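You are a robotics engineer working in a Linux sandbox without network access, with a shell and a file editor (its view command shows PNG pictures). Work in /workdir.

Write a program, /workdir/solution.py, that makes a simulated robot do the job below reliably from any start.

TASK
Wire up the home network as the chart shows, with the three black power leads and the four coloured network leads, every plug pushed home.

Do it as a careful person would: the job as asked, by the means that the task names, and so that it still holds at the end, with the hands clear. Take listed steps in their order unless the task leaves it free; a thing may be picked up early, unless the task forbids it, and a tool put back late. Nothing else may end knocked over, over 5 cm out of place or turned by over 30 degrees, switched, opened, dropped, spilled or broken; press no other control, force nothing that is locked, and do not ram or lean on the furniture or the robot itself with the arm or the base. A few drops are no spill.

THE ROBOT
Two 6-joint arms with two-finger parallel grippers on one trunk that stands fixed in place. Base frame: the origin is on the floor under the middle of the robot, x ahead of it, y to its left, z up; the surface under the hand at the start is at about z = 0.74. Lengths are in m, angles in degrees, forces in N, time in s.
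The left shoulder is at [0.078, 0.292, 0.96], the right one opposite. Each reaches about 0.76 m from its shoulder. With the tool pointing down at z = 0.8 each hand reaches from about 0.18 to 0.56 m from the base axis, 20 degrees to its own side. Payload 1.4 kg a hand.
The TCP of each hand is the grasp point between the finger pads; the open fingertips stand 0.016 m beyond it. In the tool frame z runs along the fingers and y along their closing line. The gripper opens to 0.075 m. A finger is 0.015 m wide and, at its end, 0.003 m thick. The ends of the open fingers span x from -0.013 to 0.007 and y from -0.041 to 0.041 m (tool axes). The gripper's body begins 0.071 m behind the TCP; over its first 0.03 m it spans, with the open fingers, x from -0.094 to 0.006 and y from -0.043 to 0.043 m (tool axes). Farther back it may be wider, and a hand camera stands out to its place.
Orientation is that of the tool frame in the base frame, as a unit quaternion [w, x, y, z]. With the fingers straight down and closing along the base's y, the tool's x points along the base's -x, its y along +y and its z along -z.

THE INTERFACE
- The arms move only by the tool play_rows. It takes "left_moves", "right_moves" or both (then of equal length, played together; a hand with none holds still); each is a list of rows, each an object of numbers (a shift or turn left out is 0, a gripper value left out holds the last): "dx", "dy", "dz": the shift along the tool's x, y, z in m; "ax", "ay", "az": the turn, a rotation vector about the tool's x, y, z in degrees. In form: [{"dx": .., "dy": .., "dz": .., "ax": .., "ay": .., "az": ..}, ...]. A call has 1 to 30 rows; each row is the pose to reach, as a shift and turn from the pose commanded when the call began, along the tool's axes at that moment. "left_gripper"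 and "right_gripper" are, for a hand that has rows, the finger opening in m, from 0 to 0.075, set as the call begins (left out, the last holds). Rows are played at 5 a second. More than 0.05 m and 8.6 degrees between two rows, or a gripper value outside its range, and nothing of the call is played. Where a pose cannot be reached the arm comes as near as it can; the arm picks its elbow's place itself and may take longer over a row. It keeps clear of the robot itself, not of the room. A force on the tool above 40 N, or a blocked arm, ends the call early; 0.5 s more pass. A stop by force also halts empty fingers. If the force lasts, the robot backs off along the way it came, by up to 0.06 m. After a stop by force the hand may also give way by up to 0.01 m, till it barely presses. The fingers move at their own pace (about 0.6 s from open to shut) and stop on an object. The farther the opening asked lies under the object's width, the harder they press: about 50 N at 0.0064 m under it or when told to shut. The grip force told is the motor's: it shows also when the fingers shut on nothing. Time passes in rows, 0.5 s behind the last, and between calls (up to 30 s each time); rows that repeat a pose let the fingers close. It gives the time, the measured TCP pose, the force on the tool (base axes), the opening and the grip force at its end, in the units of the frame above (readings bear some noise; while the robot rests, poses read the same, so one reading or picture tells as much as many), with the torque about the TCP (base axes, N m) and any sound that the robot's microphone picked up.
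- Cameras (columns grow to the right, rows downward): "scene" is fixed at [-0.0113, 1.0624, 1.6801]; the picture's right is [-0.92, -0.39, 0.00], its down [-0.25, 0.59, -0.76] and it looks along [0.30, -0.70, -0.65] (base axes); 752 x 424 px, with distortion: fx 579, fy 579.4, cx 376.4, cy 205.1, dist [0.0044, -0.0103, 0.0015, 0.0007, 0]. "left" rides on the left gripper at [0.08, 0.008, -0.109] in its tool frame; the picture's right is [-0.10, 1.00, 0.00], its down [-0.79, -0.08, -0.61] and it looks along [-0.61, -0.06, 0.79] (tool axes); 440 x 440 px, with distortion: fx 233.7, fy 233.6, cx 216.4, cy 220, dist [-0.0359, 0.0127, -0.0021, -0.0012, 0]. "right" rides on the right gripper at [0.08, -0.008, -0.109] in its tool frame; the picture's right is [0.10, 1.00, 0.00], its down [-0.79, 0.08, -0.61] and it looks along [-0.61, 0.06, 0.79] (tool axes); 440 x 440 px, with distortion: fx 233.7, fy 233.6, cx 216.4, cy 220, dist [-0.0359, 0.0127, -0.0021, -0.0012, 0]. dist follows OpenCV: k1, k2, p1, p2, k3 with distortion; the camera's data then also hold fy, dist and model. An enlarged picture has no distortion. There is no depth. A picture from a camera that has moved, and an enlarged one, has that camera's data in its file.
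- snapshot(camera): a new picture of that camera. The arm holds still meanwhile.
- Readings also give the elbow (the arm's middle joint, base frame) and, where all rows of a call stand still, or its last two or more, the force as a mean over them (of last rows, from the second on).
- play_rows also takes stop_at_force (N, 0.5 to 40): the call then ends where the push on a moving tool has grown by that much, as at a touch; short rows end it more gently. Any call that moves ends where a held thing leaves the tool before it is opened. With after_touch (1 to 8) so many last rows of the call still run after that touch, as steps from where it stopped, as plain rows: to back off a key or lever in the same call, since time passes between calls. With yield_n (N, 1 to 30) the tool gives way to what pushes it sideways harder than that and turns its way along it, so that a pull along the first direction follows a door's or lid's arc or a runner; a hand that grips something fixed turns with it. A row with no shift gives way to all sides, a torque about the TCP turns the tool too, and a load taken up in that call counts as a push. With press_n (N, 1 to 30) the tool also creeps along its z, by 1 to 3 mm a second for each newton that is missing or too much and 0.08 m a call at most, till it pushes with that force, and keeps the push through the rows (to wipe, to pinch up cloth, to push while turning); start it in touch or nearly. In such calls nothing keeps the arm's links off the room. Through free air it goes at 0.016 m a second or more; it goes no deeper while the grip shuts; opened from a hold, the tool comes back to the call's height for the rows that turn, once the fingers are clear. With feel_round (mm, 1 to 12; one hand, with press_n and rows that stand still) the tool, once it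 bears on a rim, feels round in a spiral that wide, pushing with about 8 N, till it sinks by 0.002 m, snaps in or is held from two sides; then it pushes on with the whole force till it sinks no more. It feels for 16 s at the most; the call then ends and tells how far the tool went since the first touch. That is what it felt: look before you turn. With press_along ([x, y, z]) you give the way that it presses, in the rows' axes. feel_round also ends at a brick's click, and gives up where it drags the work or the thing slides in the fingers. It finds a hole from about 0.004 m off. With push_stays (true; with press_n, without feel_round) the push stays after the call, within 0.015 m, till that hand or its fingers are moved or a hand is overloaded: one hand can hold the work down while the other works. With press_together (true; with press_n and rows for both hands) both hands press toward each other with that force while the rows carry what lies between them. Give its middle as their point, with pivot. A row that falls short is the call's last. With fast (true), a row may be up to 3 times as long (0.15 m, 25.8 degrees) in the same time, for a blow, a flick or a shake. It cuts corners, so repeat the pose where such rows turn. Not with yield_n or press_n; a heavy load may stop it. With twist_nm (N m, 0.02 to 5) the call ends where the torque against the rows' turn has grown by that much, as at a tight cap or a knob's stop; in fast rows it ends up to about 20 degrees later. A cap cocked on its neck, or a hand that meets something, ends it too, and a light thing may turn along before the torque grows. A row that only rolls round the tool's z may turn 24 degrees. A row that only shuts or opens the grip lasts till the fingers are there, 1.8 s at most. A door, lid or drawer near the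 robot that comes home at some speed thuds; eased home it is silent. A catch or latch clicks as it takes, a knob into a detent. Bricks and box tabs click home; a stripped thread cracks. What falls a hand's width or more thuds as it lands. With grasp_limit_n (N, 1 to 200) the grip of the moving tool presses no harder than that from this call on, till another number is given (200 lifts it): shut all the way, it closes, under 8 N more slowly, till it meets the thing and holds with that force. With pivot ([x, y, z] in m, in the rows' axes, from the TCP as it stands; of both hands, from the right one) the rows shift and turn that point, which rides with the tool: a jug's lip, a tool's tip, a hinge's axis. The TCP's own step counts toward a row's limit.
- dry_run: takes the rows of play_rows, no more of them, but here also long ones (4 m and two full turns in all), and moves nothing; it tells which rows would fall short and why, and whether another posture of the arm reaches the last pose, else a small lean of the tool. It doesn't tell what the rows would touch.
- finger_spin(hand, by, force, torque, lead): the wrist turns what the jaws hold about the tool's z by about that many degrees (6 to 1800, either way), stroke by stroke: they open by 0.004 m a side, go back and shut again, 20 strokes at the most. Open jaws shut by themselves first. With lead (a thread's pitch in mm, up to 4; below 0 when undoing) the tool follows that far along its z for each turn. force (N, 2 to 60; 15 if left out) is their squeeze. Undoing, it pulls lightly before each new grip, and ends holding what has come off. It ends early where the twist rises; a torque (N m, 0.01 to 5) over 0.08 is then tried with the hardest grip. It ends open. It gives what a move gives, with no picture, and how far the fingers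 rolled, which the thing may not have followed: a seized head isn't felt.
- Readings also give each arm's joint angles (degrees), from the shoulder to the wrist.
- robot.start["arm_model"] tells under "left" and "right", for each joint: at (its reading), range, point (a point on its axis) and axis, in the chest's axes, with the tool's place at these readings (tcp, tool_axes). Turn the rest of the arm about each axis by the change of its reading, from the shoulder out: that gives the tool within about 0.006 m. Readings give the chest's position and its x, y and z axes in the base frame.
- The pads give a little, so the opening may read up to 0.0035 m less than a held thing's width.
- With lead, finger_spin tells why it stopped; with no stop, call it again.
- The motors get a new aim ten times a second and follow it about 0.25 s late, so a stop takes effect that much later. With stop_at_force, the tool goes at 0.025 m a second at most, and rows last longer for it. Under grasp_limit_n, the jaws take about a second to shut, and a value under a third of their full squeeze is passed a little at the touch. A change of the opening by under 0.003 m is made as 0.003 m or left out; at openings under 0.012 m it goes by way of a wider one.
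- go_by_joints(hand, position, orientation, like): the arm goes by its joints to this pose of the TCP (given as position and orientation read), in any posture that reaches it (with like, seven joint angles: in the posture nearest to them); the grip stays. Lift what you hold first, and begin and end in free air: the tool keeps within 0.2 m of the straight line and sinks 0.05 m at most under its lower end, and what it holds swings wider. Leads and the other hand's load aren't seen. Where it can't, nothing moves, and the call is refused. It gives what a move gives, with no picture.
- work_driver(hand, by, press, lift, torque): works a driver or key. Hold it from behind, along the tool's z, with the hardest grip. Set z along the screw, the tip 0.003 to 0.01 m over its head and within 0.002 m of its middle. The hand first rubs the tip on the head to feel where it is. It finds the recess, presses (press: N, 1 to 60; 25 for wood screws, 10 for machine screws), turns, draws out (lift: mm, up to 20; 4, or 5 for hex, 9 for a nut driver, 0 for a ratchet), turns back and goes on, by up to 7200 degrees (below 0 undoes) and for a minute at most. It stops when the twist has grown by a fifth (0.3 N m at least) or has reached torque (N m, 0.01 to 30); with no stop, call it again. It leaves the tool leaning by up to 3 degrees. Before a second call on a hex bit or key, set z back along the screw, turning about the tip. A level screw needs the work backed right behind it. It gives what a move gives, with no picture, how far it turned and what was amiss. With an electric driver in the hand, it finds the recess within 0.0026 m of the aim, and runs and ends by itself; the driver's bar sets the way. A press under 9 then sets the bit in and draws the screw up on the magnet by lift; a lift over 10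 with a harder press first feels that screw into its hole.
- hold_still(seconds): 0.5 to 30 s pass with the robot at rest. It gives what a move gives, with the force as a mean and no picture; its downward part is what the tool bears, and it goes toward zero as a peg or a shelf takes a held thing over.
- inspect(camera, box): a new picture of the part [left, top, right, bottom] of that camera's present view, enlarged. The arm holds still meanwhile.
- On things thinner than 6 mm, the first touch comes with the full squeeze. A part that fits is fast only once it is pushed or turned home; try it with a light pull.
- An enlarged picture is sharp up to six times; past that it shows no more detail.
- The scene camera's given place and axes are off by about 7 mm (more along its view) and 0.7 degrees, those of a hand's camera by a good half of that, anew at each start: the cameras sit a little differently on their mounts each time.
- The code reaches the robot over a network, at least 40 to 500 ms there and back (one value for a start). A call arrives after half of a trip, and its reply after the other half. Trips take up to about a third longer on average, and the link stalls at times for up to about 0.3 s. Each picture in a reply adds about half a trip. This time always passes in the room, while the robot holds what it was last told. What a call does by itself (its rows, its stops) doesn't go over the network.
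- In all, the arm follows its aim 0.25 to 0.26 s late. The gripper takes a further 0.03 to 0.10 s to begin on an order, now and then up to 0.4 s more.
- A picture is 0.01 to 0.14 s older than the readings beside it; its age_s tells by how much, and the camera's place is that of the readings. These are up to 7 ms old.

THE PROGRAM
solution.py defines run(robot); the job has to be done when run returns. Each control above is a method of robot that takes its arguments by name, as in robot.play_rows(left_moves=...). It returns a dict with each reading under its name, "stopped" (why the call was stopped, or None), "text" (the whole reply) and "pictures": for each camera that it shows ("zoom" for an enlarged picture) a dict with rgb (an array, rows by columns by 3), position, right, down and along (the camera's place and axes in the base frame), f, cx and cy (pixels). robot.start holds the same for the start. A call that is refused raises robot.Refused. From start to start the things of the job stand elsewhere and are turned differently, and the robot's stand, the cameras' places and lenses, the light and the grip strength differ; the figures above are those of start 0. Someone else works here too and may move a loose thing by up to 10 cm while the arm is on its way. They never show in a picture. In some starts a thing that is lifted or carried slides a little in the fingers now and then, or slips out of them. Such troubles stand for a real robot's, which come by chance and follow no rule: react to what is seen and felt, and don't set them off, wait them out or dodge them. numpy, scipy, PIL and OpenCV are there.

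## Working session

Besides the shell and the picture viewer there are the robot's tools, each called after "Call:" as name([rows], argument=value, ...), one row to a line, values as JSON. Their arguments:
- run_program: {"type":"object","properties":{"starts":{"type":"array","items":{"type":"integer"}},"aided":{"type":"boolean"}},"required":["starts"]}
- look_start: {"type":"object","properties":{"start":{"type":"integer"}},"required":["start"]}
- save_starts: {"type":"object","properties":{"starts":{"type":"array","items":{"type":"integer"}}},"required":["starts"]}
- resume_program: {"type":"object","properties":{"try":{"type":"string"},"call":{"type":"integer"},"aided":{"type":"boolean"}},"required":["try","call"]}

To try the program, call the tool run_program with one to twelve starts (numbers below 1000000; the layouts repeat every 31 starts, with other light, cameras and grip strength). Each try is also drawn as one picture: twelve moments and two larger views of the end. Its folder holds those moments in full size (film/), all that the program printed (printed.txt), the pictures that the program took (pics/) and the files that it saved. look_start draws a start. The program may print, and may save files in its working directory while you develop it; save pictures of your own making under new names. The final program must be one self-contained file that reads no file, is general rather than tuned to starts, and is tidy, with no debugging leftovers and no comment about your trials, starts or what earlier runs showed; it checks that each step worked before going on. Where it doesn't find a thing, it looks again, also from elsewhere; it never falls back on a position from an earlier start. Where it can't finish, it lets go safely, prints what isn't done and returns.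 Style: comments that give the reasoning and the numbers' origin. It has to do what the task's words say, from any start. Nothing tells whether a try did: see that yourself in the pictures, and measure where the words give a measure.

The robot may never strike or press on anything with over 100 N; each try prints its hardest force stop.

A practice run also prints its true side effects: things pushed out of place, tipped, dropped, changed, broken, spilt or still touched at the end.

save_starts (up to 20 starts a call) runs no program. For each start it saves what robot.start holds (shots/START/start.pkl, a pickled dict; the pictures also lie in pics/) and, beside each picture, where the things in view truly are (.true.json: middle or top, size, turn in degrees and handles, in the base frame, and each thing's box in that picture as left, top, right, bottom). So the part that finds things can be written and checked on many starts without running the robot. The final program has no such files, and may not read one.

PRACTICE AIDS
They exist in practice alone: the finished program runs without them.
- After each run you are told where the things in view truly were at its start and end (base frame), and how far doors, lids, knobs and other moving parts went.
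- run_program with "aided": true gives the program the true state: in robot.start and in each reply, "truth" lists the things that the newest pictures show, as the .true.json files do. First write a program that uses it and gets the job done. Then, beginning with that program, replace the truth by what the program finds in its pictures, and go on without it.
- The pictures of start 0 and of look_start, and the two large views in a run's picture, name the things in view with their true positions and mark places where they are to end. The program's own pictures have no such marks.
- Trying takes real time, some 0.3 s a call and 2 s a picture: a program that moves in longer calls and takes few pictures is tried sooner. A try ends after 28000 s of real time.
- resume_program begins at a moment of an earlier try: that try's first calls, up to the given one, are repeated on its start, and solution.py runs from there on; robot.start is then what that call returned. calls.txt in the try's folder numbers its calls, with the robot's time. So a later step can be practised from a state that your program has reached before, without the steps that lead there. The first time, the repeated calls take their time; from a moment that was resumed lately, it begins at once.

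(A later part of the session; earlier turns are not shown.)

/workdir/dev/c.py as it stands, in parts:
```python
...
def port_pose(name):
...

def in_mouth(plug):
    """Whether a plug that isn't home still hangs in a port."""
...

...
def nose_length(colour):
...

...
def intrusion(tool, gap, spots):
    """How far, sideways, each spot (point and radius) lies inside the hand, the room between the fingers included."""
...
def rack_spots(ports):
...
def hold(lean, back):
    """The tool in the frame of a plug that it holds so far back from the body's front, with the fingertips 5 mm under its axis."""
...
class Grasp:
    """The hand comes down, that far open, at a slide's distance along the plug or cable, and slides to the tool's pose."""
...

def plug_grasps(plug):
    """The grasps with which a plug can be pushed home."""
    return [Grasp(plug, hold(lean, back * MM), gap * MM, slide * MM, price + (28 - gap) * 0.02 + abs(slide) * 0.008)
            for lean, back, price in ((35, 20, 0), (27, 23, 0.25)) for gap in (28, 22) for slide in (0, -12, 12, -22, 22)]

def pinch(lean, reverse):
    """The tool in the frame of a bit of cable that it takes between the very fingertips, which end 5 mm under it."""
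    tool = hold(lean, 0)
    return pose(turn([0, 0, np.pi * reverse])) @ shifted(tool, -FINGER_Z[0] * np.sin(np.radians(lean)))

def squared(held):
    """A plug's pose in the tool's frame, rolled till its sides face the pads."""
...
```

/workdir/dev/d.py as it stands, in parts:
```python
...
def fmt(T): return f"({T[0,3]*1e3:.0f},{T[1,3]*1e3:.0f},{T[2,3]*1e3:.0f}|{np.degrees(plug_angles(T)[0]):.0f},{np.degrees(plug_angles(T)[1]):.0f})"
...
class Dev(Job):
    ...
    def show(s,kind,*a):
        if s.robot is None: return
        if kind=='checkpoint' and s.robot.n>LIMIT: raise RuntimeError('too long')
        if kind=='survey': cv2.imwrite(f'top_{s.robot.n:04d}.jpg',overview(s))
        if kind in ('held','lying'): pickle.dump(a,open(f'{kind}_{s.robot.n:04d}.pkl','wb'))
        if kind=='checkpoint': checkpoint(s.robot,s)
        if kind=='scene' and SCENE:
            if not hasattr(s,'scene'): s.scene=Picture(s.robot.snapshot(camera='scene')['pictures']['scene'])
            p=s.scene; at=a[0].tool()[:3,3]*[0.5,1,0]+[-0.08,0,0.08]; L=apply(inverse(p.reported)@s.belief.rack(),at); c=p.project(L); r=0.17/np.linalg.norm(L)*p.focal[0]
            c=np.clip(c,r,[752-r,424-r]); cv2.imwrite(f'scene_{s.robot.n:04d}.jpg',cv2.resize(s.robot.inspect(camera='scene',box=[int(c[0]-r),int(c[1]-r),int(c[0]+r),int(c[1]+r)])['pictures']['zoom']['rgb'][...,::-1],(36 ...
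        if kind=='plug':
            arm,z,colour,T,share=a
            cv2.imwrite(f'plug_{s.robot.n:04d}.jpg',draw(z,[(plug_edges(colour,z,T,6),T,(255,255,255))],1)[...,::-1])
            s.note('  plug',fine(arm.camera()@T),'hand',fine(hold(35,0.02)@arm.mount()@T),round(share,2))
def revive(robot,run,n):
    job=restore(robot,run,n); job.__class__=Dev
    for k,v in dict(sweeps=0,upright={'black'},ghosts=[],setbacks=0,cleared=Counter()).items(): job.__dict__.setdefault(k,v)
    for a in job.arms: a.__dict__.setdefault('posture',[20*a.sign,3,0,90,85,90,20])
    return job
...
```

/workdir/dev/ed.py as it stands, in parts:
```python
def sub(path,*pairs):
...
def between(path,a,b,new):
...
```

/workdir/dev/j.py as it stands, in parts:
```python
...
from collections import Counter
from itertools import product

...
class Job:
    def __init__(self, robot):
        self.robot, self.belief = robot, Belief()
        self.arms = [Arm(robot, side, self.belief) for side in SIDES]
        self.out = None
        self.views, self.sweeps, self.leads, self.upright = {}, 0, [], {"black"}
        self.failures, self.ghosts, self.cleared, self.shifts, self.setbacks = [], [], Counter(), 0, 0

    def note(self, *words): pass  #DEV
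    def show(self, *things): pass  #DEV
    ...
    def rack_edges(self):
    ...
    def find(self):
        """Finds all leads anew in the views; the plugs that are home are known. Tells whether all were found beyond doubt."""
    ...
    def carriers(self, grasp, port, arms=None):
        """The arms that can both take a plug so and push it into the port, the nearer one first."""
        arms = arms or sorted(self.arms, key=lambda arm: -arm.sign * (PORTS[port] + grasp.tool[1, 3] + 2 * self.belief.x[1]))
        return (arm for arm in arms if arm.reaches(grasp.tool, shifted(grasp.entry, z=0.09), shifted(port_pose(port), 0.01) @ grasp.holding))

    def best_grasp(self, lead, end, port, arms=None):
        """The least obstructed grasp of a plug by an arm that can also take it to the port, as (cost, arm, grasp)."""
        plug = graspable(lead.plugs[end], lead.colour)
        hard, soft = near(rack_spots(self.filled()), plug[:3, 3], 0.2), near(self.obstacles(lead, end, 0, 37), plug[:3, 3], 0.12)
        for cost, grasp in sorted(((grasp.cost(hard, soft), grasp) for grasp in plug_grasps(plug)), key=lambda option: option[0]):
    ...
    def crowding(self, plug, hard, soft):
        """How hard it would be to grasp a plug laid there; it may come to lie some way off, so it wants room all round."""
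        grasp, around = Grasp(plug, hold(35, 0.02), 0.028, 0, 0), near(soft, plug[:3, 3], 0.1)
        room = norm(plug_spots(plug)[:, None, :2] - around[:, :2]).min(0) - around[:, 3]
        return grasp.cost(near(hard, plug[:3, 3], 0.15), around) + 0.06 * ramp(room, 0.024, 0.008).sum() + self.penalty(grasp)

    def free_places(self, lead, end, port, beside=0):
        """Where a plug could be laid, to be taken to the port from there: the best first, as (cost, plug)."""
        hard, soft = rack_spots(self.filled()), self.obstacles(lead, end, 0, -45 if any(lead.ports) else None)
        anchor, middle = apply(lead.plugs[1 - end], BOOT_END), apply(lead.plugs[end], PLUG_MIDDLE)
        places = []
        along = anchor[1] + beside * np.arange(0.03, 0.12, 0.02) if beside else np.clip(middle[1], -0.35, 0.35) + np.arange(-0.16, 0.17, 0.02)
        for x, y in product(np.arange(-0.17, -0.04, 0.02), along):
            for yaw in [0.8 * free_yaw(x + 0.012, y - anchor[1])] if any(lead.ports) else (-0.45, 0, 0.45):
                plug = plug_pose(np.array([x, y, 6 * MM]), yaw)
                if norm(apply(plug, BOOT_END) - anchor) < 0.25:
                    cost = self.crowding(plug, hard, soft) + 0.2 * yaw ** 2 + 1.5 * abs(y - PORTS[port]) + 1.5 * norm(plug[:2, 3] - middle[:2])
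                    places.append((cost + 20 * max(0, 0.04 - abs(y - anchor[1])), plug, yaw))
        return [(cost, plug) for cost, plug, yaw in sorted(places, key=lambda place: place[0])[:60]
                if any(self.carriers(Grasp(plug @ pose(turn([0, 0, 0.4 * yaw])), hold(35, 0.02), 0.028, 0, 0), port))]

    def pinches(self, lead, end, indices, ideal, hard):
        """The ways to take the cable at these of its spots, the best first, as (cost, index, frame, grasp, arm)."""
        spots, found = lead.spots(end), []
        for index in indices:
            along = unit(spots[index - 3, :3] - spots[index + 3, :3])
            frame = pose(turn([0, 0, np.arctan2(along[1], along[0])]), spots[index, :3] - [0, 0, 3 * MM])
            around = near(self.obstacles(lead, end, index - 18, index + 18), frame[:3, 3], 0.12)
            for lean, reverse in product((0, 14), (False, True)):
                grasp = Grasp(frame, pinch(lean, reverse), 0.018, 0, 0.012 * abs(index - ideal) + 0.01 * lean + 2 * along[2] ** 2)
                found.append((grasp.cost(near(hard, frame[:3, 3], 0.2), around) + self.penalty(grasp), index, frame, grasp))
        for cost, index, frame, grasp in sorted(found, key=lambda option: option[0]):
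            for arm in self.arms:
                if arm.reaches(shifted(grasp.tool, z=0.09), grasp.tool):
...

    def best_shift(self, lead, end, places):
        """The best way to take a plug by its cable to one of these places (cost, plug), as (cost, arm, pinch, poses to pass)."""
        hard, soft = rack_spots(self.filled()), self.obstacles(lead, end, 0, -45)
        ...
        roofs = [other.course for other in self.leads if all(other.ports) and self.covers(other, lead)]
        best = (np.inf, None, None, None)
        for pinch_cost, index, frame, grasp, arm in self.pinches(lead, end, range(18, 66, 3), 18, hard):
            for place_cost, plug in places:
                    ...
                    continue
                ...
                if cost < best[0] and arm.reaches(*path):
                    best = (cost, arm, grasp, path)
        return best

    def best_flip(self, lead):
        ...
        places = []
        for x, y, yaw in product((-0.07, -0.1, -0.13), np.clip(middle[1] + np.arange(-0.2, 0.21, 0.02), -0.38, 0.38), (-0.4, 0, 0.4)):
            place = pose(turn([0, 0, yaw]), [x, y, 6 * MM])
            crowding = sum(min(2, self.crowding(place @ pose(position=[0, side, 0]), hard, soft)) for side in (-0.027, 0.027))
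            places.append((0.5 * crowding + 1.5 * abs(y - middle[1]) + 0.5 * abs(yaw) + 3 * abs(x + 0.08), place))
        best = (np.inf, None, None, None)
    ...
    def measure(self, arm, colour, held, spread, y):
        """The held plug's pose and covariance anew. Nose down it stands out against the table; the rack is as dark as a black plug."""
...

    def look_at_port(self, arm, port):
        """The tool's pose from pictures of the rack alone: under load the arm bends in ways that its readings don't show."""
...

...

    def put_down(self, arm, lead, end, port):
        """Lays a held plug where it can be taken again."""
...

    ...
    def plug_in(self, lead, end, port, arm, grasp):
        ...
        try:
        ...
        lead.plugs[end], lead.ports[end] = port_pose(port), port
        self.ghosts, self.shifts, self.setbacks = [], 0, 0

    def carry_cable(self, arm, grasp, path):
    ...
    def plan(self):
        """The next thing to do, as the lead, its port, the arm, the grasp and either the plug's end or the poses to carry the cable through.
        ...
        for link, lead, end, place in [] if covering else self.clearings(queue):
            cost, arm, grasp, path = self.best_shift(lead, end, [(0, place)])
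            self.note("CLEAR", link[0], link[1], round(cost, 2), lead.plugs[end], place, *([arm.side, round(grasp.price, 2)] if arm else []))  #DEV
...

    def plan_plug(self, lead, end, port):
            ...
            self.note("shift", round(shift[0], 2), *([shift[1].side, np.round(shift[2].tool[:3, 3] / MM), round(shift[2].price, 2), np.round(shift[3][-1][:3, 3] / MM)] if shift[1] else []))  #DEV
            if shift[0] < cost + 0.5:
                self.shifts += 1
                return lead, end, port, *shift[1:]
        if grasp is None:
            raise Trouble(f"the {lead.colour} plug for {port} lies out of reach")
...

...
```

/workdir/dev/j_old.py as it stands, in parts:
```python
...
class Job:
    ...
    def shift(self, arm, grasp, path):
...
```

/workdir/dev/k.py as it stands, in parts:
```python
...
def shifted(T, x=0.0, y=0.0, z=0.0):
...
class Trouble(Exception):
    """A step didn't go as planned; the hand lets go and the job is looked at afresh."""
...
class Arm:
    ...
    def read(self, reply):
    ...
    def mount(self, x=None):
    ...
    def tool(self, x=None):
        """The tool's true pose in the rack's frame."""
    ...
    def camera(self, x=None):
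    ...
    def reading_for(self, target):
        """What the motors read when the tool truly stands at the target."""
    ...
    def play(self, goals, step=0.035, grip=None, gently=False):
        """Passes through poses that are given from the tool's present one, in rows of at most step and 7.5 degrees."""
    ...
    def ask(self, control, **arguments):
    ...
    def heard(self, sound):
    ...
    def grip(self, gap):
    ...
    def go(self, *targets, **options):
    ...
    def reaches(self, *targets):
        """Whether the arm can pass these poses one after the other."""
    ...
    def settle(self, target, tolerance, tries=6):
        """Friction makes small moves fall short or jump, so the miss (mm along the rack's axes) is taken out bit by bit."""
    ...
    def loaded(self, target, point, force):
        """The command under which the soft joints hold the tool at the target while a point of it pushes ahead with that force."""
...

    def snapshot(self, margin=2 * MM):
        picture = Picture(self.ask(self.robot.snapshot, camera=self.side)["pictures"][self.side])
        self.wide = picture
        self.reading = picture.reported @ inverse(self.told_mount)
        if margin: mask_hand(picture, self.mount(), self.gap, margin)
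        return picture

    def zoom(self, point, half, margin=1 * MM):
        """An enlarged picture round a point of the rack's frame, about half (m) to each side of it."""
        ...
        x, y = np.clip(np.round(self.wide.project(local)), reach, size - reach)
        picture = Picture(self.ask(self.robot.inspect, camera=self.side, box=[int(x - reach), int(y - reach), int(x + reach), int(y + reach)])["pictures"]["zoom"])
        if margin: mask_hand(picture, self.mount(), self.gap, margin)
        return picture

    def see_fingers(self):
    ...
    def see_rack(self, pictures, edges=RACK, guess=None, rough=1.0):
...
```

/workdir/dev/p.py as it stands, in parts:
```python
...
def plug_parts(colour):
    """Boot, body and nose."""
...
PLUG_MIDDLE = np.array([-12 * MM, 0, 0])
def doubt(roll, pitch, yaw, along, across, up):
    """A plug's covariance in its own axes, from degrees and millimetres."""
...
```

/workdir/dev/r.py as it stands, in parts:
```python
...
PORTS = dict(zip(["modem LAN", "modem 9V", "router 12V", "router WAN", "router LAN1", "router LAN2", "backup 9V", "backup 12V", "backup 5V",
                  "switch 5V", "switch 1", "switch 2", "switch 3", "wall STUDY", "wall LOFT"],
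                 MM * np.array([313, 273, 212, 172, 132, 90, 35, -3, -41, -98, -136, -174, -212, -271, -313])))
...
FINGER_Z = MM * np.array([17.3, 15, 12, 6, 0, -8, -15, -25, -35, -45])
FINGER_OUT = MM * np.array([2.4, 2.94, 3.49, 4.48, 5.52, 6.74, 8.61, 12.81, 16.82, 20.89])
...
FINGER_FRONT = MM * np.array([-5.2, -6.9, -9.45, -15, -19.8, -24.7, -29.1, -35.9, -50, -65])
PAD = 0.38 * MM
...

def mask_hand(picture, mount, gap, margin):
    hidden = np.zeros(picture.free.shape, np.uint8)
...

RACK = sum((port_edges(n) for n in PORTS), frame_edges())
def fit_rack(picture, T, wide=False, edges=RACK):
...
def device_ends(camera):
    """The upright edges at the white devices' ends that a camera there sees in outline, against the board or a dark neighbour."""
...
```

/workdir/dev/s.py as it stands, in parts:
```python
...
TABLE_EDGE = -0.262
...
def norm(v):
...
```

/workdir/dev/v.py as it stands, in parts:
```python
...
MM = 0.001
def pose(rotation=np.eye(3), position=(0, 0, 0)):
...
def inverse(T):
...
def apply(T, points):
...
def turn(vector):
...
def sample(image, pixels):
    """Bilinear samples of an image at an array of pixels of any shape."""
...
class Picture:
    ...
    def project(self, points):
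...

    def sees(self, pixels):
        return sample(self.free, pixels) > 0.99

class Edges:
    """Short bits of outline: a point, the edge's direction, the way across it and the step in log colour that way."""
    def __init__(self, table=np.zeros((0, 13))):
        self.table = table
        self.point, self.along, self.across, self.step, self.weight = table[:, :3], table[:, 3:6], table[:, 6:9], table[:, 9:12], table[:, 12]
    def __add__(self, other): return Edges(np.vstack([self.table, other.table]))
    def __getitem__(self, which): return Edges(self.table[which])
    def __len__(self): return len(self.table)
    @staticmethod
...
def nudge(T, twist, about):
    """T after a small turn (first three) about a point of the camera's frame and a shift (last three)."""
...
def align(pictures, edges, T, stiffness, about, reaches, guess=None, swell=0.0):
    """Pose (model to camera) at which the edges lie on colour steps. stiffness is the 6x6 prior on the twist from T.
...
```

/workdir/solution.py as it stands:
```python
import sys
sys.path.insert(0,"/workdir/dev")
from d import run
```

```bash
cd /workdir/dev; cat ed.py; cat > /tmp/e.py <<'EOF'
from ed import *
# --- masking of a held plug
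sub('v.py','''    def sees(self, pixels):
        return sample(self.free, pixels) > 0.99
''','''    def sees(self, pixels):
        return sample(self.free, pixels) > 0.99

    def hide(self, solids, margin):
        """Leaves out what convex solids (corners in the camera's frame) cover, with a margin (m) at the fingers' distance of 0.14."""
        hidden = np.zeros(self.free.shape, np.uint8)
        for corners in solids:
            cv2.fillConvexPoly(hidden, cv2.convexHull(np.round(np.clip(self.project(corners), -3000, 3000)).astype(np.int32)), 1)
        size = 2 * int(margin * self.focal[0] / 0.14) + 1
        self.free[cv2.dilate(hidden, cv2.getStructuringElement(cv2.MORPH_ELLIPSE, (size, size))) > 0] = 0
''')
between('r.py','def mask_hand(','RACK = sum(','''def hand_solids(gap):
    """The fingers and the gripper's body as convex pieces in the tool's frame."""
    z, out, front = np.r_[FINGER_Z, -0.06], np.r_[FINGER_OUT, 0.027], np.r_[FINGER_FRONT, -0.09]
    solids = [[(x, y, h) for x in (0.008, -0.09) for y in (-0.06, 0.06) for h in (-0.055, -0.12)]]
    for side in (-1, 1):
        rings = [[(x, side * (gap / 2 + PAD + y), h) for x in (0.0065, f) for y in (0, o)] for h, o, f in zip(z, out, front)]
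        solids += [a + b for a, b in zip(rings, rings[1:])]
    return solids

''')
sub('k.py','''    def snapshot(self, margin=2 * MM):
        picture = Picture(self.ask(self.robot.snapshot, camera=self.side)["pictures"][self.side])
        self.wide = picture
        self.reading = picture.reported @ inverse(self.told_mount)
        if margin: mask_hand(picture, self.mount(), self.gap, margin)
        return picture
''','''    def masked(self, picture, margin):
        if margin:
            picture.hide([apply(inverse(self.mount()), solid) for solid in hand_solids(self.gap)], margin)
        return picture

    def snapshot(self, margin=2 * MM):
        self.wide = Picture(self.ask(self.robot.snapshot, camera=self.side)["pictures"][self.side])
        self.reading = self.wide.reported @ inverse(self.told_mount)
        return self.masked(self.wide, margin)
''','''        picture = Picture(self.ask(self.robot.inspect, camera=self.side, box=[int(x - reach), int(y - reach), int(x + reach), int(y + reach)])["pictures"]["zoom"])
        if margin: mask_hand(picture, self.mount(), self.gap, margin)
        return picture
''','''        box = [int(x - reach), int(y - reach), int(x + reach), int(y + reach)]
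        return self.masked(Picture(self.ask(self.robot.inspect, camera=self.side, box=box)["pictures"]["zoom"]), margin)
''')
# --- grasps
between('c.py','def plug_grasps(','def pinch(','''HOLD = hold(35, 0.022)

def plug_grasps(plug):
    """The grasps with which a plug can be pushed home. A loose plug may also be taken askew, for the sake of reach: the pads turn it."""
    grasps = [Grasp(plug, holding, gap * MM, slide * MM, price + (28 - gap) * 0.02 + abs(slide) * 0.008)
              for holding, price in ((HOLD, 0), (hold(27, 0.024), 0.25)) for gap in (28, 22) for slide in (0, -12, 12, -22, 22)]
    for skew in () if in_mouth(plug) else (-0.22, 0.22, -0.42, 0.42):
        grasps.append(Grasp(nudge(plug, np.r_[0, 0, skew, 0, 0, 0], apply(plug, PLUG_MIDDLE)), HOLD, 0.032, 0, 0.1 + 1.4 * abs(skew)))
    return grasps

''')
s=open('j.py').read().replace('hold(35, 0.02)','HOLD'); open('j.py','w').write(s)
s=open('d.py').read().replace('hold(35,0.02)','HOLD').replace("cleared=Counter())","cleared=Counter(),laid=[],refusals=Counter())"); open('d.py','w').write(s)
sub('j.py','''        self.failures, self.ghosts, self.cleared, self.shifts, self.setbacks = [], [], Counter(), 0, 0
''','''        self.failures, self.ghosts, self.laid, self.cleared, self.refusals = [], [], [], Counter(), Counter()
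        self.shifts, self.setbacks = 0, 0
''',
'''        """The arms that can both take a plug so and push it into the port, the nearer one first."""
        arms = arms or sorted(self.arms, key=lambda arm: -arm.sign * (PORTS[port] + grasp.tool[1, 3] + 2 * self.belief.x[1]))
        return (arm for arm in arms if arm.reaches(grasp.tool, shifted(grasp.entry, z=0.09), shifted(port_pose(port), 0.01) @ grasp.holding))
''','''        """The arms that can both take a plug so and push it into the port, the nearer one first.
        The plug may come to sit otherwise in the fingers, so the port has to be reached with some room to spare.
        An arm that has failed at a port comes second there, and isn't asked at all if the port is on the other arm's side."""
        y = PORTS[port] + self.belief.x[1]
        arms = arms or sorted((arm for arm in self.arms if arm.sign * y > 0 or not self.refusals[arm.side, port]),
                              key=lambda arm: 0.2 * self.refusals[arm.side, port] - arm.sign * (y + grasp.tool[1, 3] + self.belief.x[1]))
        return (arm for arm in arms if arm.reaches(grasp.tool, shifted(grasp.entry, z=0.09), shifted(port_pose(port), 0.02) @ grasp.holding))
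''',
'''                    places.append((cost + 20 * max(0, 0.04 - abs(y - anchor[1])), plug, yaw))
        return [(cost, plug) for cost, plug, yaw in sorted(places, key=lambda place: place[0])[:60]
                if any(self.carriers(Grasp(plug @ pose(turn([0, 0, 0.4 * yaw])), HOLD, 0.028, 0, 0), port))]
''','''                    # A place that has been tried and didn't help is avoided.
                    cost += 0.4 * sum(norm(plug[:2, 3] - place[:2]) < 0.03 for place in self.laid)
                    places.append((cost + 20 * max(0, 0.04 - abs(y - anchor[1])), plug, yaw))
        # Once the fingers let go, the cable turns the plug on.
        usable = ((cost, plug) for cost, plug, yaw in sorted(places, key=lambda place: place[0])
                  if cost < np.inf and any(self.carriers(Grasp(plug @ pose(turn([0, 0, 0.5 * yaw])), HOLD, 0.028, 0, 0), port)))
        return list(islice(usable, 40))
''','from itertools import product','from itertools import islice, product',
'''                grasp = Grasp(frame, pinch(lean, reverse), 0.018, 0, 0.012 * abs(index - ideal) + 0.01 * lean + 2 * along[2] ** 2)
''','''                # Where a cable hangs over the table's edge, its height is in doubt.
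                price = 0.012 * abs(index - ideal) + 0.01 * lean + 2 * along[2] ** 2 + 0.5 * (frame[0, 3] < TABLE_EDGE)
                grasp = Grasp(frame, pinch(lean, reverse), 0.018, 0, price)
''',
'''for x, y, yaw in product((-0.07, -0.1, -0.13), np.clip''','''for x, y, yaw in product((-0.065, -0.08, -0.11), np.clip''',
'''0.5 * abs(yaw) + 3 * abs(x + 0.08), place))''','''0.5 * abs(yaw) + 15 * max(0, -0.075 - x), place))''',
'''            if shift[0] < cost + 0.5:
                self.shifts += 1
''','''            if shift[0] < cost + 0.5:
                self.shifts += 1
                self.laid.append(shift[4][:3, 3])
''','''                return lead, end, port, *shift[1:]
''','''                return lead, end, port, *shift[1:4]
''',
'''as (cost, arm, pinch, poses to pass)."""''','''as (cost, arm, pinch, poses to pass, place)."""''',
'''        best = (np.inf, None, None, None)
        for pinch_cost, index, frame''','''        best = (np.inf, None, None, None, None)
        for pinch_cost, index, frame''',
'''                    best = (cost, arm, grasp, path)
''','''                    best = (cost, arm, grasp, path, plug)
''',
'''cost, arm, grasp, path = self.best_shift(lead, end, [(0, place)])''','''cost, arm, grasp, path, _ = self.best_shift(lead, end, [(0, place)])''',
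'''        self.ghosts, self.shifts, self.setbacks = [], 0, 0
''','''        self.ghosts, self.laid, self.shifts, self.setbacks = [], [], 0, 0
''')
between('j.py','    def look_at_port(','    def put_down(','''    def port_pictures(self, arm, colour, held, port):
        """A wide and an enlarged picture of the rack round a port, without the held plug, whose outline would pass for the port's."""
        pictures = [arm.snapshot(), arm.zoom(port[:3, 3], 0.075)]
        for picture in pictures:
            picture.hide([apply(inverse(arm.mount()) @ held, part) for part in plug_parts(colour)], 1.5 * MM)
        return pictures

    def look_at_port(self, arm, colour, held, port):
        """The tool's pose from pictures of the rack alone: under load the arm bends in ways that its readings don't show."""
        pictures, T = self.port_pictures(arm, colour, held, port), inverse(arm.camera())
        edges, about = self.rack_edges() + device_ends(arm.camera()[:3, 3]), apply(T, port[:3, 3])
        stiffness = np.diag([1 / 0.02 ** 2] * 3 + [1 / 0.003 ** 2] * 3)
        guesses = [fit_rack(pictures[0], T, edges=edges)[0], T, T @ pose(position=[0.004, 0, 0])]
        fitted, _, share, _ = max((align(pictures, edges, T, stiffness, about, (4, 3, 2.5, 2, 1.5), guess) for guess in guesses), key=lambda fit: fit[1])
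        self.note("  seen share", round(share, 2))  #DEV
        return inverse(arm.mount() @ fitted) if share > 0.5 else arm.tool()

    def push(self, arm, colour, held, aim, port, inside=False):
        """Pushes the plug in with a growing force, and tells whether it snapped home; else it is drawn out again.
        If it stood on the port's rim, also gives how far to the side and up."""
        def at(x):
            return shifted(aim, x) @ inverse(held)
        nose = nose_length(colour)
        ramp_in = [(5 * MM - nose, 0), (-0.4 * nose, 4), (-MM, 8)] * (not inside)
        arm.sounds = [sound for sound in arm.sounds if "snap" not in sound]
        command, miss = arm.reading_for(arm.tool()), None
        trail = []  #DEV
        for x, force in ramp_in + [(MM, 12), (3 * MM, 16), (5 * MM, 20), (6 * MM, 24), (7 * MM, 28), (8 * MM, 32)]:
            pushing = arm.loaded(at(x), held[:3, 3], force)
            arm.play([inverse(command) @ pushing] * 3)
            command = pushing
            trail.append(np.round(((arm.tool() @ held)[:3, 3] - port[:3, 3]) / MM, 1).tolist())  #DEV
            depth = (arm.tool() @ held)[0, 3]
            if arm.heard("snap") or norm(arm.force) > 28:
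                break
            if force == 8 and depth < -3.5 * MM:
                miss = (apply(self.look_at_port(arm, colour, held, port) @ held, [nose, 0, 0]) - port[:3, 3])[1:]
                self.note("  tip", np.round(miss / MM, 1))  #DEV
            if force >= 16 and depth < -1.5 * MM or miss is not None and norm(miss) > 2.5 * MM:
                break
        home = arm.heard("snap")
        self.note("push", "HOME" if home else "failed", force, trail[0], trail[2:3], trail[-1], arm.force)  #DEV
        deep = not home and not inside and depth > 4 * MM
        ease = ((2, 0.6), (2, 0.3), (2, 0), (2, 0)) if home or deep else ((-2, 0.6), (-6, 0.3), (-12, 0), (-20, 0))
        arm.play([inverse(command) @ arm.loaded(at(x * MM), held[:3, 3], share * force) for x, share in ease])
        if deep:
            # The plug went in but not home: the fingers have met the device first. The port holds it while they take it farther back.
            self.note("REGRIP")  #DEV
            arm.grip(arm.gap + 8 * MM)
            arm.go(at(-7 * MM))
            arm.settle(at(-7 * MM), (1.5, 1.5, 1.5), 3)
            arm.grip(0)
            arm.grip(0)
            if arm.gap < 6 * MM:
                raise Trouble(f"the {colour} plug fell out of the port")
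            return self.push(arm, colour, inverse(arm.tool()) @ shifted(aim, -2 * MM), aim, port, True)
        return home, miss

    def insert(self, arm, colour, held, spread, name, y):
        """A miss that is seen is taken off the next aim; after one that isn't, the plug is measured anew in the fingers."""
        port, nose, offset, miss = port_pose(name), nose_length(colour), np.zeros(2), None
        for attempt in range(6):
            aim, afresh = shifted(port, 0, *offset), miss is None or attempt % 2 == 0
            if afresh:
                if attempt:
                    arm.go(*(shifted(aim, x) @ inverse(squared(held)) for x in (-0.03, -0.055)))
                held, spread = self.measure(arm, colour, held, spread, y)
            square = squared(held)
            home = aim @ inverse(square)
            # The tool leans by 48 degrees at the most; beyond that the wrist is stretched and the push gets jerky.
            if intrusion(shifted(home, -4 * MM), arm.gap, rack_spots([])).any() or home[0, 2] > 0.74 or not arm.reaches(shifted(home, 0.008)):
                break
            if afresh:
                # From 0.036 away the port itself still shows between the fingers.
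                arm.go(shifted(home, -0.065, 0, 0.03), shifted(home, -0.05, 0, 0.005), shifted(home, -0.036))
                arm.see_rack(self.port_pictures(arm, colour, held, port), self.rack_edges())
            arm.go(shifted(home, -nose - 0.007))
            arm.see_rack(self.port_pictures(arm, colour, held, port), self.rack_edges())
            arm.settle(shifted(home, -nose - 0.003), (1.2, 0.6, 0.6), 8)
            snapped, miss = self.push(arm, colour, square, aim, port)
            if snapped:
                return
            offset = np.clip(offset - 0.8 * miss, -3 * MM, 3 * MM) if miss is not None else offset
        self.refusals[arm.side, name] += 1
        raise Trouble(f"the {colour} plug won't go into {name}")

''')
EOF
PYTHONPATH=. python /tmp/e.py; grep -n "mask_hand" *.py | grep -v "^t[0-9]" ; cat replay.py e9.py e10.py e8.py; cat h.py
```

```text
def sub(path,*pairs):
    s=open(path).read()
    for a,b in zip(pairs[::2],pairs[1::2]):
        assert s.count(a)==1,(path,a,s.count(a))
        s=s.replace(a,b)
    open(path,'w').write(s)
def between(path,a,b,new):
    s=open(path).read(); i=s.index(a); j=s.index(b,i) if b else len(s); open(path,'w').write(s[:i]+new+s[j:])
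r_old.py:84:def mask_hand(picture, mount, gap, margin):
from d import *
from h import load
import h, k as K, d as D
class Replay(Logged):
    Refused=KeyError
    def __init__(s,run,n):
        s.__dict__.update(L=load('/workdir/runs/'+run,False),n=n,run=run); s.start=s.fix(s.L[0][2])
    def fix(s,r):
        for c,p in (r.get('pictures') or {}).items():
            if p['file']: p['rgb']=cv2.imread(f"/workdir/runs/{s.run}/pics/{p['file']}")[...,::-1].copy()
        return r
    def __getattr__(s,name):
        def call(**kw):
            s.n+=1; nm,kw0,r=s.L[s.n]
            assert nm==name,(s.n,nm,name)
            return s.fix(r)
        return call
class Quiet(Dev):
    def note(s,*w): print(f'#{s.robot.n}',*[fmt(x) if isinstance(x,np.ndarray) and x.shape==(4,4) else x for x in w])
    def show(s,*a): pass
def replay(run,n):
    have=sorted(int(f[-8:-4]) for f in glob.glob(f'/workdir/runs/{run}/ck_*')); n=max(x for x in have if x<=n)
    r=Replay(run,n); job=revive(r,run,n); job.__class__=Quiet; return job
"""Replays a try offline from a checkpoint up to a call, then goes on live."""
from replay import *
import json
class Hybrid(Logged):
    def __init__(s,robot,run,n,until):
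        Logged.__init__(s,robot); s.old=Replay(run,n); s.n=n; s.until=until; s.start=s.old.start
    def __getattr__(s,name):
        def call(**kw):
            if s.n<s.until:
                s.n+=1; return getattr(s.old,name)(**kw)
            return Logged.__getattr__(s,name)(**kw)
        return call
def hybrid(robot,run,until):
    have=sorted(int(f[-8:-4]) for f in glob.glob(f'/workdir/runs/{run}/ck_*')); n=max(x for x in have if x<=until)
    return revive(Hybrid(robot,run,n,until),run,n)
from e9 import *
import k as K
class Stop(Exception): pass
CFG={'53':('032_start53',404),'47':('032_start47',417),'40':('032_start40',548)}
def run(robot):
    name,until=CFG[os.getcwd().split('start')[-1]]
    job=hybrid(robot,name,until); R=job.robot
    note=job.note
    def spy(*w):
        note(*w)
        if w[0]=='push' and R.n>=until:
            import sys; f=sys._getframe(1).f_locals; arm,held,port,command,at=f['arm'],f['held'],f['port'],f['command'],f['at']
            p=Picture(R.snapshot(camera='scene')['pictures']['scene']); L=apply(inverse(p.reported)@job.belief.rack(),port[:3,3]); c=p.project(L); r=36
            R.inspect(camera='scene',box=[int(c[0]-r),int(c[1]-r),int(c[0]+r),int(c[1]+r)])
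            arm.zoom(port[:3,3],0.03)
            for lean in (2,4,6,8):
                T=at(8*MM); T=nudge(T,np.r_[0,-np.radians(lean),0,0,0,0],apply(T@held,[-0.012,0,0]))
                pushing=arm.loaded(T,held[:3,3],30); arm.play([inverse(command)@pushing]*3); command=pushing
                print('lean',lean,np.round(((arm.tool()@held)[:3,3]-port[:3,3])/MM,1),arm.force,arm.sounds)
                if arm.heard('snap'): break
            raise Stop
    job.note=spy
    try: job.step()
    except (Stop,Trouble) as e: print(repr(e))
import d,os,json
def run(robot):
    cfg=json.load(open('/workdir/dev/resume.json')); s=os.getcwd().split('start')[-1]
    run,n,steps,d.SCENE=cfg[s]
    d.run(robot,resume=(run,n),steps=steps)
"""Development harness: logs every call, simple absolute moves."""
import numpy as np, time, os, sys, pickle, json, cv2
from scipy.spatial.transform import Rotation as Rot
def q2R(q): return Rot.from_quat([q[1],q[2],q[3],q[0]]).as_matrix()
DOWN=np.diag([-1.,1.,-1.])
def toolR(yaw,pitch=0.,roll=0.):
    return Rot.from_euler('ZXY',[yaw,roll,-pitch],degrees=True).as_matrix()@DOWN
class Logged:
    def __init__(s,robot):
        s._r=robot; s.Refused=robot.Refused; s.start=robot.start; s._f=open('log.pkl','wb'); s._seen=set(os.listdir('pics')) if os.path.isdir('pics') else set(); s.n=0
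        s._dump('start',{},robot.start,sorted(s._seen))
    def _dump(s,name,kw,r,files):
        r=dict(r)
        if r.get('pictures'):
            P={}
            for c,p in r['pictures'].items():
                p={k:v for k,v in p.items() if k!='rgb'}
                f=[x for x in files if x.endswith(c+'.png')]
                p['file']=f[-1] if f else None
                P[c]=p
            r['pictures']=P
        pickle.dump((name,kw,r),s._f); s._f.flush()
    def __getattr__(s,name):
        def call(**kw):
            try: r=getattr(s._r,name)(**kw)
            except s.Refused as e:
                s._dump(name,kw,{'refused':str(e)},[]); raise
            s.n+=1
            now=set(os.listdir('pics')); new=sorted(now-s._seen); s._seen=now
            s._dump(name,kw,r,new); return r
        return call
def load(run,rgb=True):
    L=[]
    with open(f'{run}/log.pkl','rb') as f:
        while True:
            try: L.append(pickle.load(f))
            except EOFError: break
    if rgb:
        for n,kw,r in L:
            for c,p in (r.get('pictures') or {}).items():
                if p['file']: p['rgb']=cv2.imread(f"{run}/pics/{p['file']}")[...,::-1].copy()
    return L
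class Arms:
    def __init__(s,robot):
        s.r=robot; st=robot.start; s.last=st
        s.cmd={h:(np.array(st[h+'_position']),q2R(st[h+'_orientation'])) for h in ('left','right')}
    def move(s,h,p,R=None,step=0.03,hold=0,show=True,**kw):
        p0,R0=s.cmd[h]
        if R is None: R=R0
        d=R0.T@(np.array(p)-p0); rv=Rot.from_matrix(R0.T@R).as_rotvec(degrees=True)
        n=int(max(np.ceil(np.linalg.norm(d)/step),np.ceil(np.linalg.norm(rv)/7),1))
        rows=[dict(zip(('dx','dy','dz','ax','ay','az'),map(float,np.r_[d,rv]*(k+1)/n))) for k in range(n)]
        rows+=[rows[-1]]*hold
        if 'grip' in kw: kw[h+'_gripper']=kw.pop('grip')
        r=s.r.play_rows(**{h+'_moves':rows},**kw); s.last=r
        s.cmd[h]=(np.array(p,float),R)
        if show: s.show(h,r,'move')
        return r
    def show(s,h,r,tag=''):
        p,R=s.cmd[h]
        e=np.array(r[h+'_position'])-p; er=Rot.from_matrix(q2R(r[h+'_orientation'])@R.T).as_rotvec(degrees=True)
        extra=[l for l in r['text'].split('\n') if not l.startswith(('left_','right_','clock','chest')) and 'joints allow' not in l]
        print(f"#{getattr(s.r,'n','')} t{r['clock']} {tag} {h} cmd {np.round(p,4)} err {np.round(e*1e3,1)} {np.round(er,1)} F {r[h+'_force']} gap {r[h+'_finger_gap']} {r[h+'_finger_force']} {r['stopped']} {extra}")
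class _P(pickle.Pickler):
    def persistent_id(s,o): return 'robot' if isinstance(o,Logged) else None
def checkpoint(robot,obj,tag=''):
    with open(f'ck_{robot.n:04d}.pkl','wb') as f: _P(f).dump(obj)

def restore(robot,run,n):
    class U(pickle.Unpickler):
        def persistent_load(s,i): return robot
    if robot is not None: robot.n=n
    return U(open(f'/workdir/runs/{run}/ck_{n:04d}.pkl','rb')).load()
```

```bash
cd /workdir/dev; ls ../runs/032_start50/ck_* ../runs/032_start54/ck_* ../runs/032_start53/ck_* | sed 's/.*start//' | tr '\n' ' '; cat > t50.py <<'EOF'
from d import *
import sys
for run,n in (('032_start50',565),('032_start54',531),('032_start50',585)):
    have=sorted(int(f[-8:-4]) for f in glob.glob(f'/workdir/runs/{run}/ck_*')); n=max(x for x in have if x<=n)
    job=revive(None,run,n); job.look_down=lambda *a: True
    t=time.time(); job.find(); r=job.plan(); print(run,n,r[3].side,r[4].price,r[4].gap,r[5] is not None,time.time()-t)
    lead,end,port=r[:3]
    t=time.time(); print([(round(c,2),fmt(p)) for c,p in job.free_places(lead,end,port)[:6]],time.time()-t)
EOF
python t50.py
```

```text
50/ck_0072.pkl 50/ck_0106.pkl 50/ck_0125.pkl 50/ck_0150.pkl 50/ck_0168.pkl 50/ck_0194.pkl 50/ck_0216.pkl 50/ck_0239.pkl 50/ck_0259.pkl 50/ck_0302.pkl 50/ck_0349.pkl 50/ck_0395.pkl 50/ck_0435.pkl 50/ck_0479.pkl 50/ck_0523.pkl 50/ck_0565.pkl 50/ck_0585.pkl 50/ck_0605.pkl 50/ck_0628.pkl 50/ck_0649.pkl 50/ck_0673.pkl 50/ck_0693.pkl 50/ck_0716.pkl 50/ck_0739.pkl 50/ck_0786.pkl 50/ck_0812.pkl 50/ck_0836.pkl 50/ck_0861.pkl 50/ck_0884.pkl 50/ck_0910.pkl 50/ck_0934.pkl 50/ck_0959.pkl 50/ck_0982.pkl 50/ck_1023.pkl 50/ck_1048.pkl 50/ck_1072.pkl 50/ck_1097.pkl 50/ck_1120.pkl 50/ck_1141.pkl 50/ck_1166.pkl 50/ck_1201.pkl 50/ck_1225.pkl 50/ck_1274.pkl 50/ck_1322.pkl 53/ck_0072.pkl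 53/ck_0108.pkl 53/ck_0130.pkl 53/ck_0158.pkl 53/ck_0183.pkl 53/ck_0206.pkl 53/ck_0232.pkl 53/ck_0254.pkl 53/ck_0276.pkl 53/ck_0296.pkl 53/ck_0316.pkl 53/ck_0368.pkl 53/ck_0526.pkl 53/ck_0569.pkl 53/ck_0615.pkl 53/ck_0662.pkl 53/ck_0707.pkl 53/ck_0751.pkl 53/ck_0798.pkl 53/ck_0864.pkl 53/ck_0905.pkl 53/ck_0978.pkl 53/ck_1028.pkl 53/ck_1050.pkl 53/ck_1093.pkl 53/ck_1141.pkl 54/ck_0072.pkl 54/ck_0106.pkl 54/ck_0124.pkl 54/ck_0146.pkl 54/ck_0167.pkl 54/ck_0187.pkl 54/ck_0207.pkl 54/ck_0228.pkl 54/ck_0269.pkl 54/ck_0315.pkl 54/ck_0361.pkl 54/ck_0402.pkl 54/ck_0444.pkl 54/ck_0487.pkl 54/ck_0528.pkl 54/ck_0576.pkl 54/ck_0627.pkl 54/ck_0677.pkl 54/ck_0727.pkl 54/ck_0776.pkl 54/ck_0825.pkl 54/ck_0874.pkl 54/ck_0899.pkl 54/ck_0978.pkl 54/ck_1027.pkl 54/ck_1051.pkl 54/ck_1100.pkl 54/ck_1150.pkl 54/ck_1201.pkl 54/ck_1252.pkl 54/ck_1303.pkl #0 PLAN yellow switch 1 right 0.41 (-75,-4,6|-42,-0) other (0,90,45|0,-0)
032_start50 565 right 0.40800000000000003 0.032 False 5.666853189468384
[(np.float64(0.27), '(-59,0,6|-18,-0)'), (np.float64(0.29), '(-38,2,6|-10,-0)'), (np.float64(0.3), '(-58,21,6|-15,-0)'), (np.float64(0.32), '(-38,23,6|-7,-0)'), (np.float64(0.36), '(-38,43,6|-3,-0)'), (np.float64(0.52), '(-82,-145,6|-50,-0)')] 1.4571969509124756
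#0 PLAN yellow switch 1 right 0.69 (-82,-8,6|-46,1) other (0,90,45|0,-0)
#0 shift 1.09 left [-115.   27.   19.] 0.18 [ -97. -114.   19.]
032_start54 528 left 0.17756752444716628 0.018 True 7.7934746742248535
[(np.float64(1.17), '(-61,-147,6|-43,-0)'), (np.float64(1.47), '(-162,109,6|47,-0)'), (np.float64(1.49), '(-141,108,6|39,-0)'), (np.float64(1.58), '(-40,-146,6|-34,-0)'), (np.float64(1.62), '(-62,-168,6|-46,-0)'), (np.float64(1.73), '(-162,130,6|50,-0)')] 1.1659231185913086
#0 PLAN yellow switch 1 right 0.41 (-55,-2,6|-32,0) other (0,90,45|0,-0)
032_start50 585 right 0.40800000000000003 0.032 False 5.554709196090698
[(np.float64(0.24), '(-59,1,6|-18,-0)'), (np.float64(0.26), '(-38,3,6|-10,-0)'), (np.float64(0.28), '(-58,22,6|-15,-0)'), (np.float64(0.29), '(-38,23,6|-7,-0)'), (np.float64(0.34), '(-38,44,6|-3,-0)'), (np.float64(0.54), '(-38,-18,6|-13,-0)')] 1.4512114524841309
```

```bash
cd /workdir; echo '{"50":["032_start50",565,2,false],"54":["032_start54",528,3,false],"53":["032_start53",368,1,false]}' > dev/resume.json; printf 'import sys\nsys.path.insert(0,"/workdir/dev")\nfrom e8 import run\n' > solution.py
```

```text
(no output)
```

Call:
resume_program(try="032_start54", call=528)

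```text
start 54: the program ran to its end; ended at 1059 s after 132 calls; force stops 0; side effects: none; picture: runs/035_start54/film.png
truly, at the start (base frame, m): network lead middle [0.376, 0.397, 0.743]; network plug middle [0.481, 0.423, 0.746], turned -91.0 degrees; network plug middle [0.48, 0.369, 0.746], turned -91.0 degrees; power lead middle [0.349, 0.255, 0.744]; power plug middle [0.449, 0.294, 0.746], turned -83.0 degrees; power plug middle [0.455, 0.24, 0.746], turned -83.0 degrees; power lead middle [0.409, 0.221, 0.743]; power plug middle [0.509, 0.261, 0.746], turned -83.0 degrees; power plug middle [0.515, 0.207, 0.746], turned -83.0 degrees; network lead middle [0.399, 0.094, 0.743]; network plug middle [0.504, 0.119, 0.746], turned -91.0 degrees; network plug middle [0.503, 0.065, 0.746], turned -91.0 degrees; power lead middle [0.385, -0.044, 0.743]; power plug middle [0.489, -0.017, 0.746], turned -90.0 degrees; power plug middle [0.489, -0.071, 0.746], turned -90.0 degrees; network lead middle [0.362, -0.18, 0.743]
truly, at the end (base frame, m): network lead middle [0.376, 0.443, 0.743]; network plug middle [0.479, 0.475, 0.746], turned -86.0 degrees; network plug middle [0.481, 0.421, 0.746], turned -89.0 degrees; power lead middle [0.338, 0.371, 0.743]; power plug middle [0.447, 0.383, 0.746], turned -92.0 degrees; power plug middle [0.433, 0.326, 0.746], turned -105.0 degrees; power lead middle [0.396, 0.232, 0.743]; power plug middle [0.476, 0.288, 0.746], turned -87.0 degrees; power plug middle [0.515, 0.208, 0.746], turned -94.0 degrees; network lead middle [0.462, 0.056, 0.774]; network plug middle [0.547, 0.169, 0.785], turned -90.0 degrees; network plug middle [0.546, -0.057, 0.785], turned -91.0 degrees; power lead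 middle [0.445, 0.011, 0.764]; power plug middle [0.545, 0.038, 0.785], turned -90.0 degrees; power plug middle [0.545, -0.019, 0.785], turned -90.0 degrees; network lead middle [0.448, -0.163, 0.767]
END 8 TROUBLE 1 laid 1
```

```bash
cd /workdir; cut -c1-200 runs/035_start54/notes.txt
```

```text
#531   plug [-79.9  -8.4   6.2][-45.1   0.5   4.7] hand [ 10.3  -8.9 -75.7][-48.7  17.9  23.4] 0.94
#531   latch 9 5 0.94
#531 PLAN yellow switch 1 right 0.69 (-80,-8,6|-45,1) other (0,90,45|0,-0)
#531 shift 1.04 left [-115.   27.   19.] 0.18 [ -97. -115.   19.]
#539 shut 0.0032 [ 0.3 -0.6  0.3] [-1.4  1.1  0.3]
#541 laid 0.0032
#561   plug [ -82.4 -126.6    4.8][-59.3 -10.4   9.9] hand [ 11.8 -12.9 -77.8][-58.4   3.1  31.8] 0.94
#561   latch 9 10 0.95
#561 PLAN yellow switch 1 right 0.09 (-83,-127,5|-59,-11) other (0,90,45|0,-0)
#564   plug [ -83.  -128.8    5.1][-58.5 -11.4   9.5] hand [ 16.   -8.4 -85.7][ 0.9 -1.2  4.4] 0.97
#567   plug [ -82.7 -128.2    6.9][-58.7 -11.7   9.6] hand [  5.9  -3.1 -34.8][ 0.2 -0.6  5.5] 0.96
#567 grasp 0.0 0.028 0.0 0.0
#574 shut 0.0126 [ 0.7 -1.   0.8] [-1.1 -2.5  1. ]
#577   plug [-116.8  -58.4   71.8][ -0.9 -30.    0.4] hand [-1.1  0.1 -1.2][-0.   0.8  0.3] 0.92
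#591 push HOME 20 [-10.0, 0.0, -0.0] [[-2.7, -1.2, 1.0]] [5.7, -2.7, 2.7] [-14.    0.3  -0.3]
#608   plug [-37.7 183.3   5.3][-14.9  -5.6   0.7] hand [ 13.    0.  -76.9][-15.4  18.8   7.3] 0.67
#608 PLAN black router 12V left 0.0 (-38,183,5|-15,-6) other (-34,129,6|-1,0)
#611   plug [-39.3 184.3   7.2][-14.8   4.6  14.7] hand [  8.6   1.1 -84.2][-0.1 11.  14.9] 0.54
#614   plug [-40.9 185.   10.5][-14.4   4.9  12.9] hand [ -7.2   0.3 -34. ][ 0.6 -0.  12.8] 0.53
#614 grasp 0.0 0.028 0.0 0.0
#621 shut 0.0109 [-0.1 -0.4 -0. ] [-0.6  0.6  0.7]
#624   plug [-120.3  212.8   69.4][  0.2 -36.    0. ] hand [-0.3  0.2 -1.5][-0.1 -4.5  0.1] 0.6
#626   plug [-91.5 212.8  72.8][  0.2 -33.2   0.2] hand [-0.3  0.2 -1.5][-0.1 -4.6  0.1] 0.65
#628   plug [-148.8  212.5   81.4][ -0.6 -28.3   0.2] hand [ 1.8  0.4 -2.8][-0.5 -7.8  0.1] 0.64
#630   plug [-47.7 212.2  57.2][ 0.1 -0.8 -0.1] hand [1.2 0.2 0.3][-0.3 -0.8  0.1] 0.26
#634 TROUBLE the black plug doesn't sit in the fingers as it should
#660 END 8 151 33
```

Call:
resume_program(try="032_start50", call=565)

```text
start 50: the program ran to its end; ended at 976 s after 97 calls; force stops 0; side effects: none; picture: runs/036_start50/film.png
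truly, at the start (base frame, m): network lead middle [0.383, 0.409, 0.743]; network plug middle [0.49, 0.401, 0.746], turned -109.0 degrees; network plug middle [0.473, 0.35, 0.746], turned -109.0 degrees; power lead middle [0.394, 0.212, 0.743]; power plug middle [0.48, 0.275, 0.746], turned -68.0 degrees; power plug middle [0.5, 0.225, 0.746], turned -68.0 degrees; power lead middle [0.4, 0.137, 0.743]; power plug middle [0.497, 0.181, 0.746], turned -78.0 degrees; power plug middle [0.507, 0.127, 0.746], turned -84.0 degrees; network lead middle [0.383, 0.027, 0.743]; network plug middle [0.479, 0.075, 0.746], turned -78.0 degrees; network plug middle [0.491, 0.022, 0.746], turned -80.0 degrees; power lead middle [0.339, -0.078, 0.743]; power plug middle [0.426, -0.017, 0.746], turned -70.0 degrees; power plug middle [0.445, -0.068, 0.746], turned -70.0 degrees; network lead middle [0.378, -0.218, 0.743]
truly, at the end (base frame, m): network lead middle [0.375, 0.412, 0.743]; network plug middle [0.486, 0.422, 0.746], turned -99.0 degrees; network plug middle [0.471, 0.37, 0.746], turned -95.0 degrees; power lead middle [0.382, 0.279, 0.743]; power plug middle [0.478, 0.335, 0.746], turned -70.0 degrees; power plug middle [0.484, 0.28, 0.746], turned -73.0 degrees; power lead middle [0.424, 0.235, 0.756]; power plug middle [0.545, 0.241, 0.785], turned -90.0 degrees; power plug middle [0.49, 0.161, 0.746], turned -110.0 degrees; network lead middle [0.461, 0.006, 0.775]; network plug middle [0.546, 0.118, 0.785], turned -89.0 degrees; network plug middle [0.546, -0.107, 0.785], turned -92.0 degrees; power lead middle [0.445, -0.038, 0.765]; power plug middle [0.545, -0.012, 0.785], turned -90.0 degrees; power plug middle [0.545, -0.069, 0.785], turned -89.0 degrees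; network lead middle [0.45, -0.206, 0.769]
END 9
```

```bash
cd /workdir; cut -c1-200 runs/036_start50/notes.txt | grep -v "  plug"; rm -f tmp/a.png; python mont.py 4 0.8 tmp/a.png runs/035_start54/plug_06*.jpg
```

```text
#568   latch 9 7 0.94
#568 PLAN yellow switch 1 right 0.41 (-75,-5,6|-43,1) other (0,90,45|0,-0)
#575 grasp 0.41 0.032 0 0.40800000000000003
#581 shut 0.0128 [0.3 0.2 0.7] [-0.7  0.   1.6]
#598 push HOME 20 [-10.5, -0.1, 0.6] [[-2.6, -1.2, 1.4]] [4.8, -1.6, 3.0] [-21.7  -3.2   2.9]
#617 PLAN black router 12V left 0.0 (-60,187,6|19,-1) other (-61,135,7|18,1)
#623 grasp 0.0 0.028 0.0 0.0
#632 shut 0.0108 [ 0.6 -0.1  0.2] [-0.6  0.5  1.5]
#648   seen share 0.8
#648   tip [ 0.1 -0.3]
#650 push HOME 16 [-8.8, 1.0, -0.8] [[-4.7, 1.3, 0.6]] [3.9, 1.7, 2.1] [-10.1   0.7   2.6]
#661 find black [(1.61), (1.58)] 0.27
#662 END 9 98 21
```

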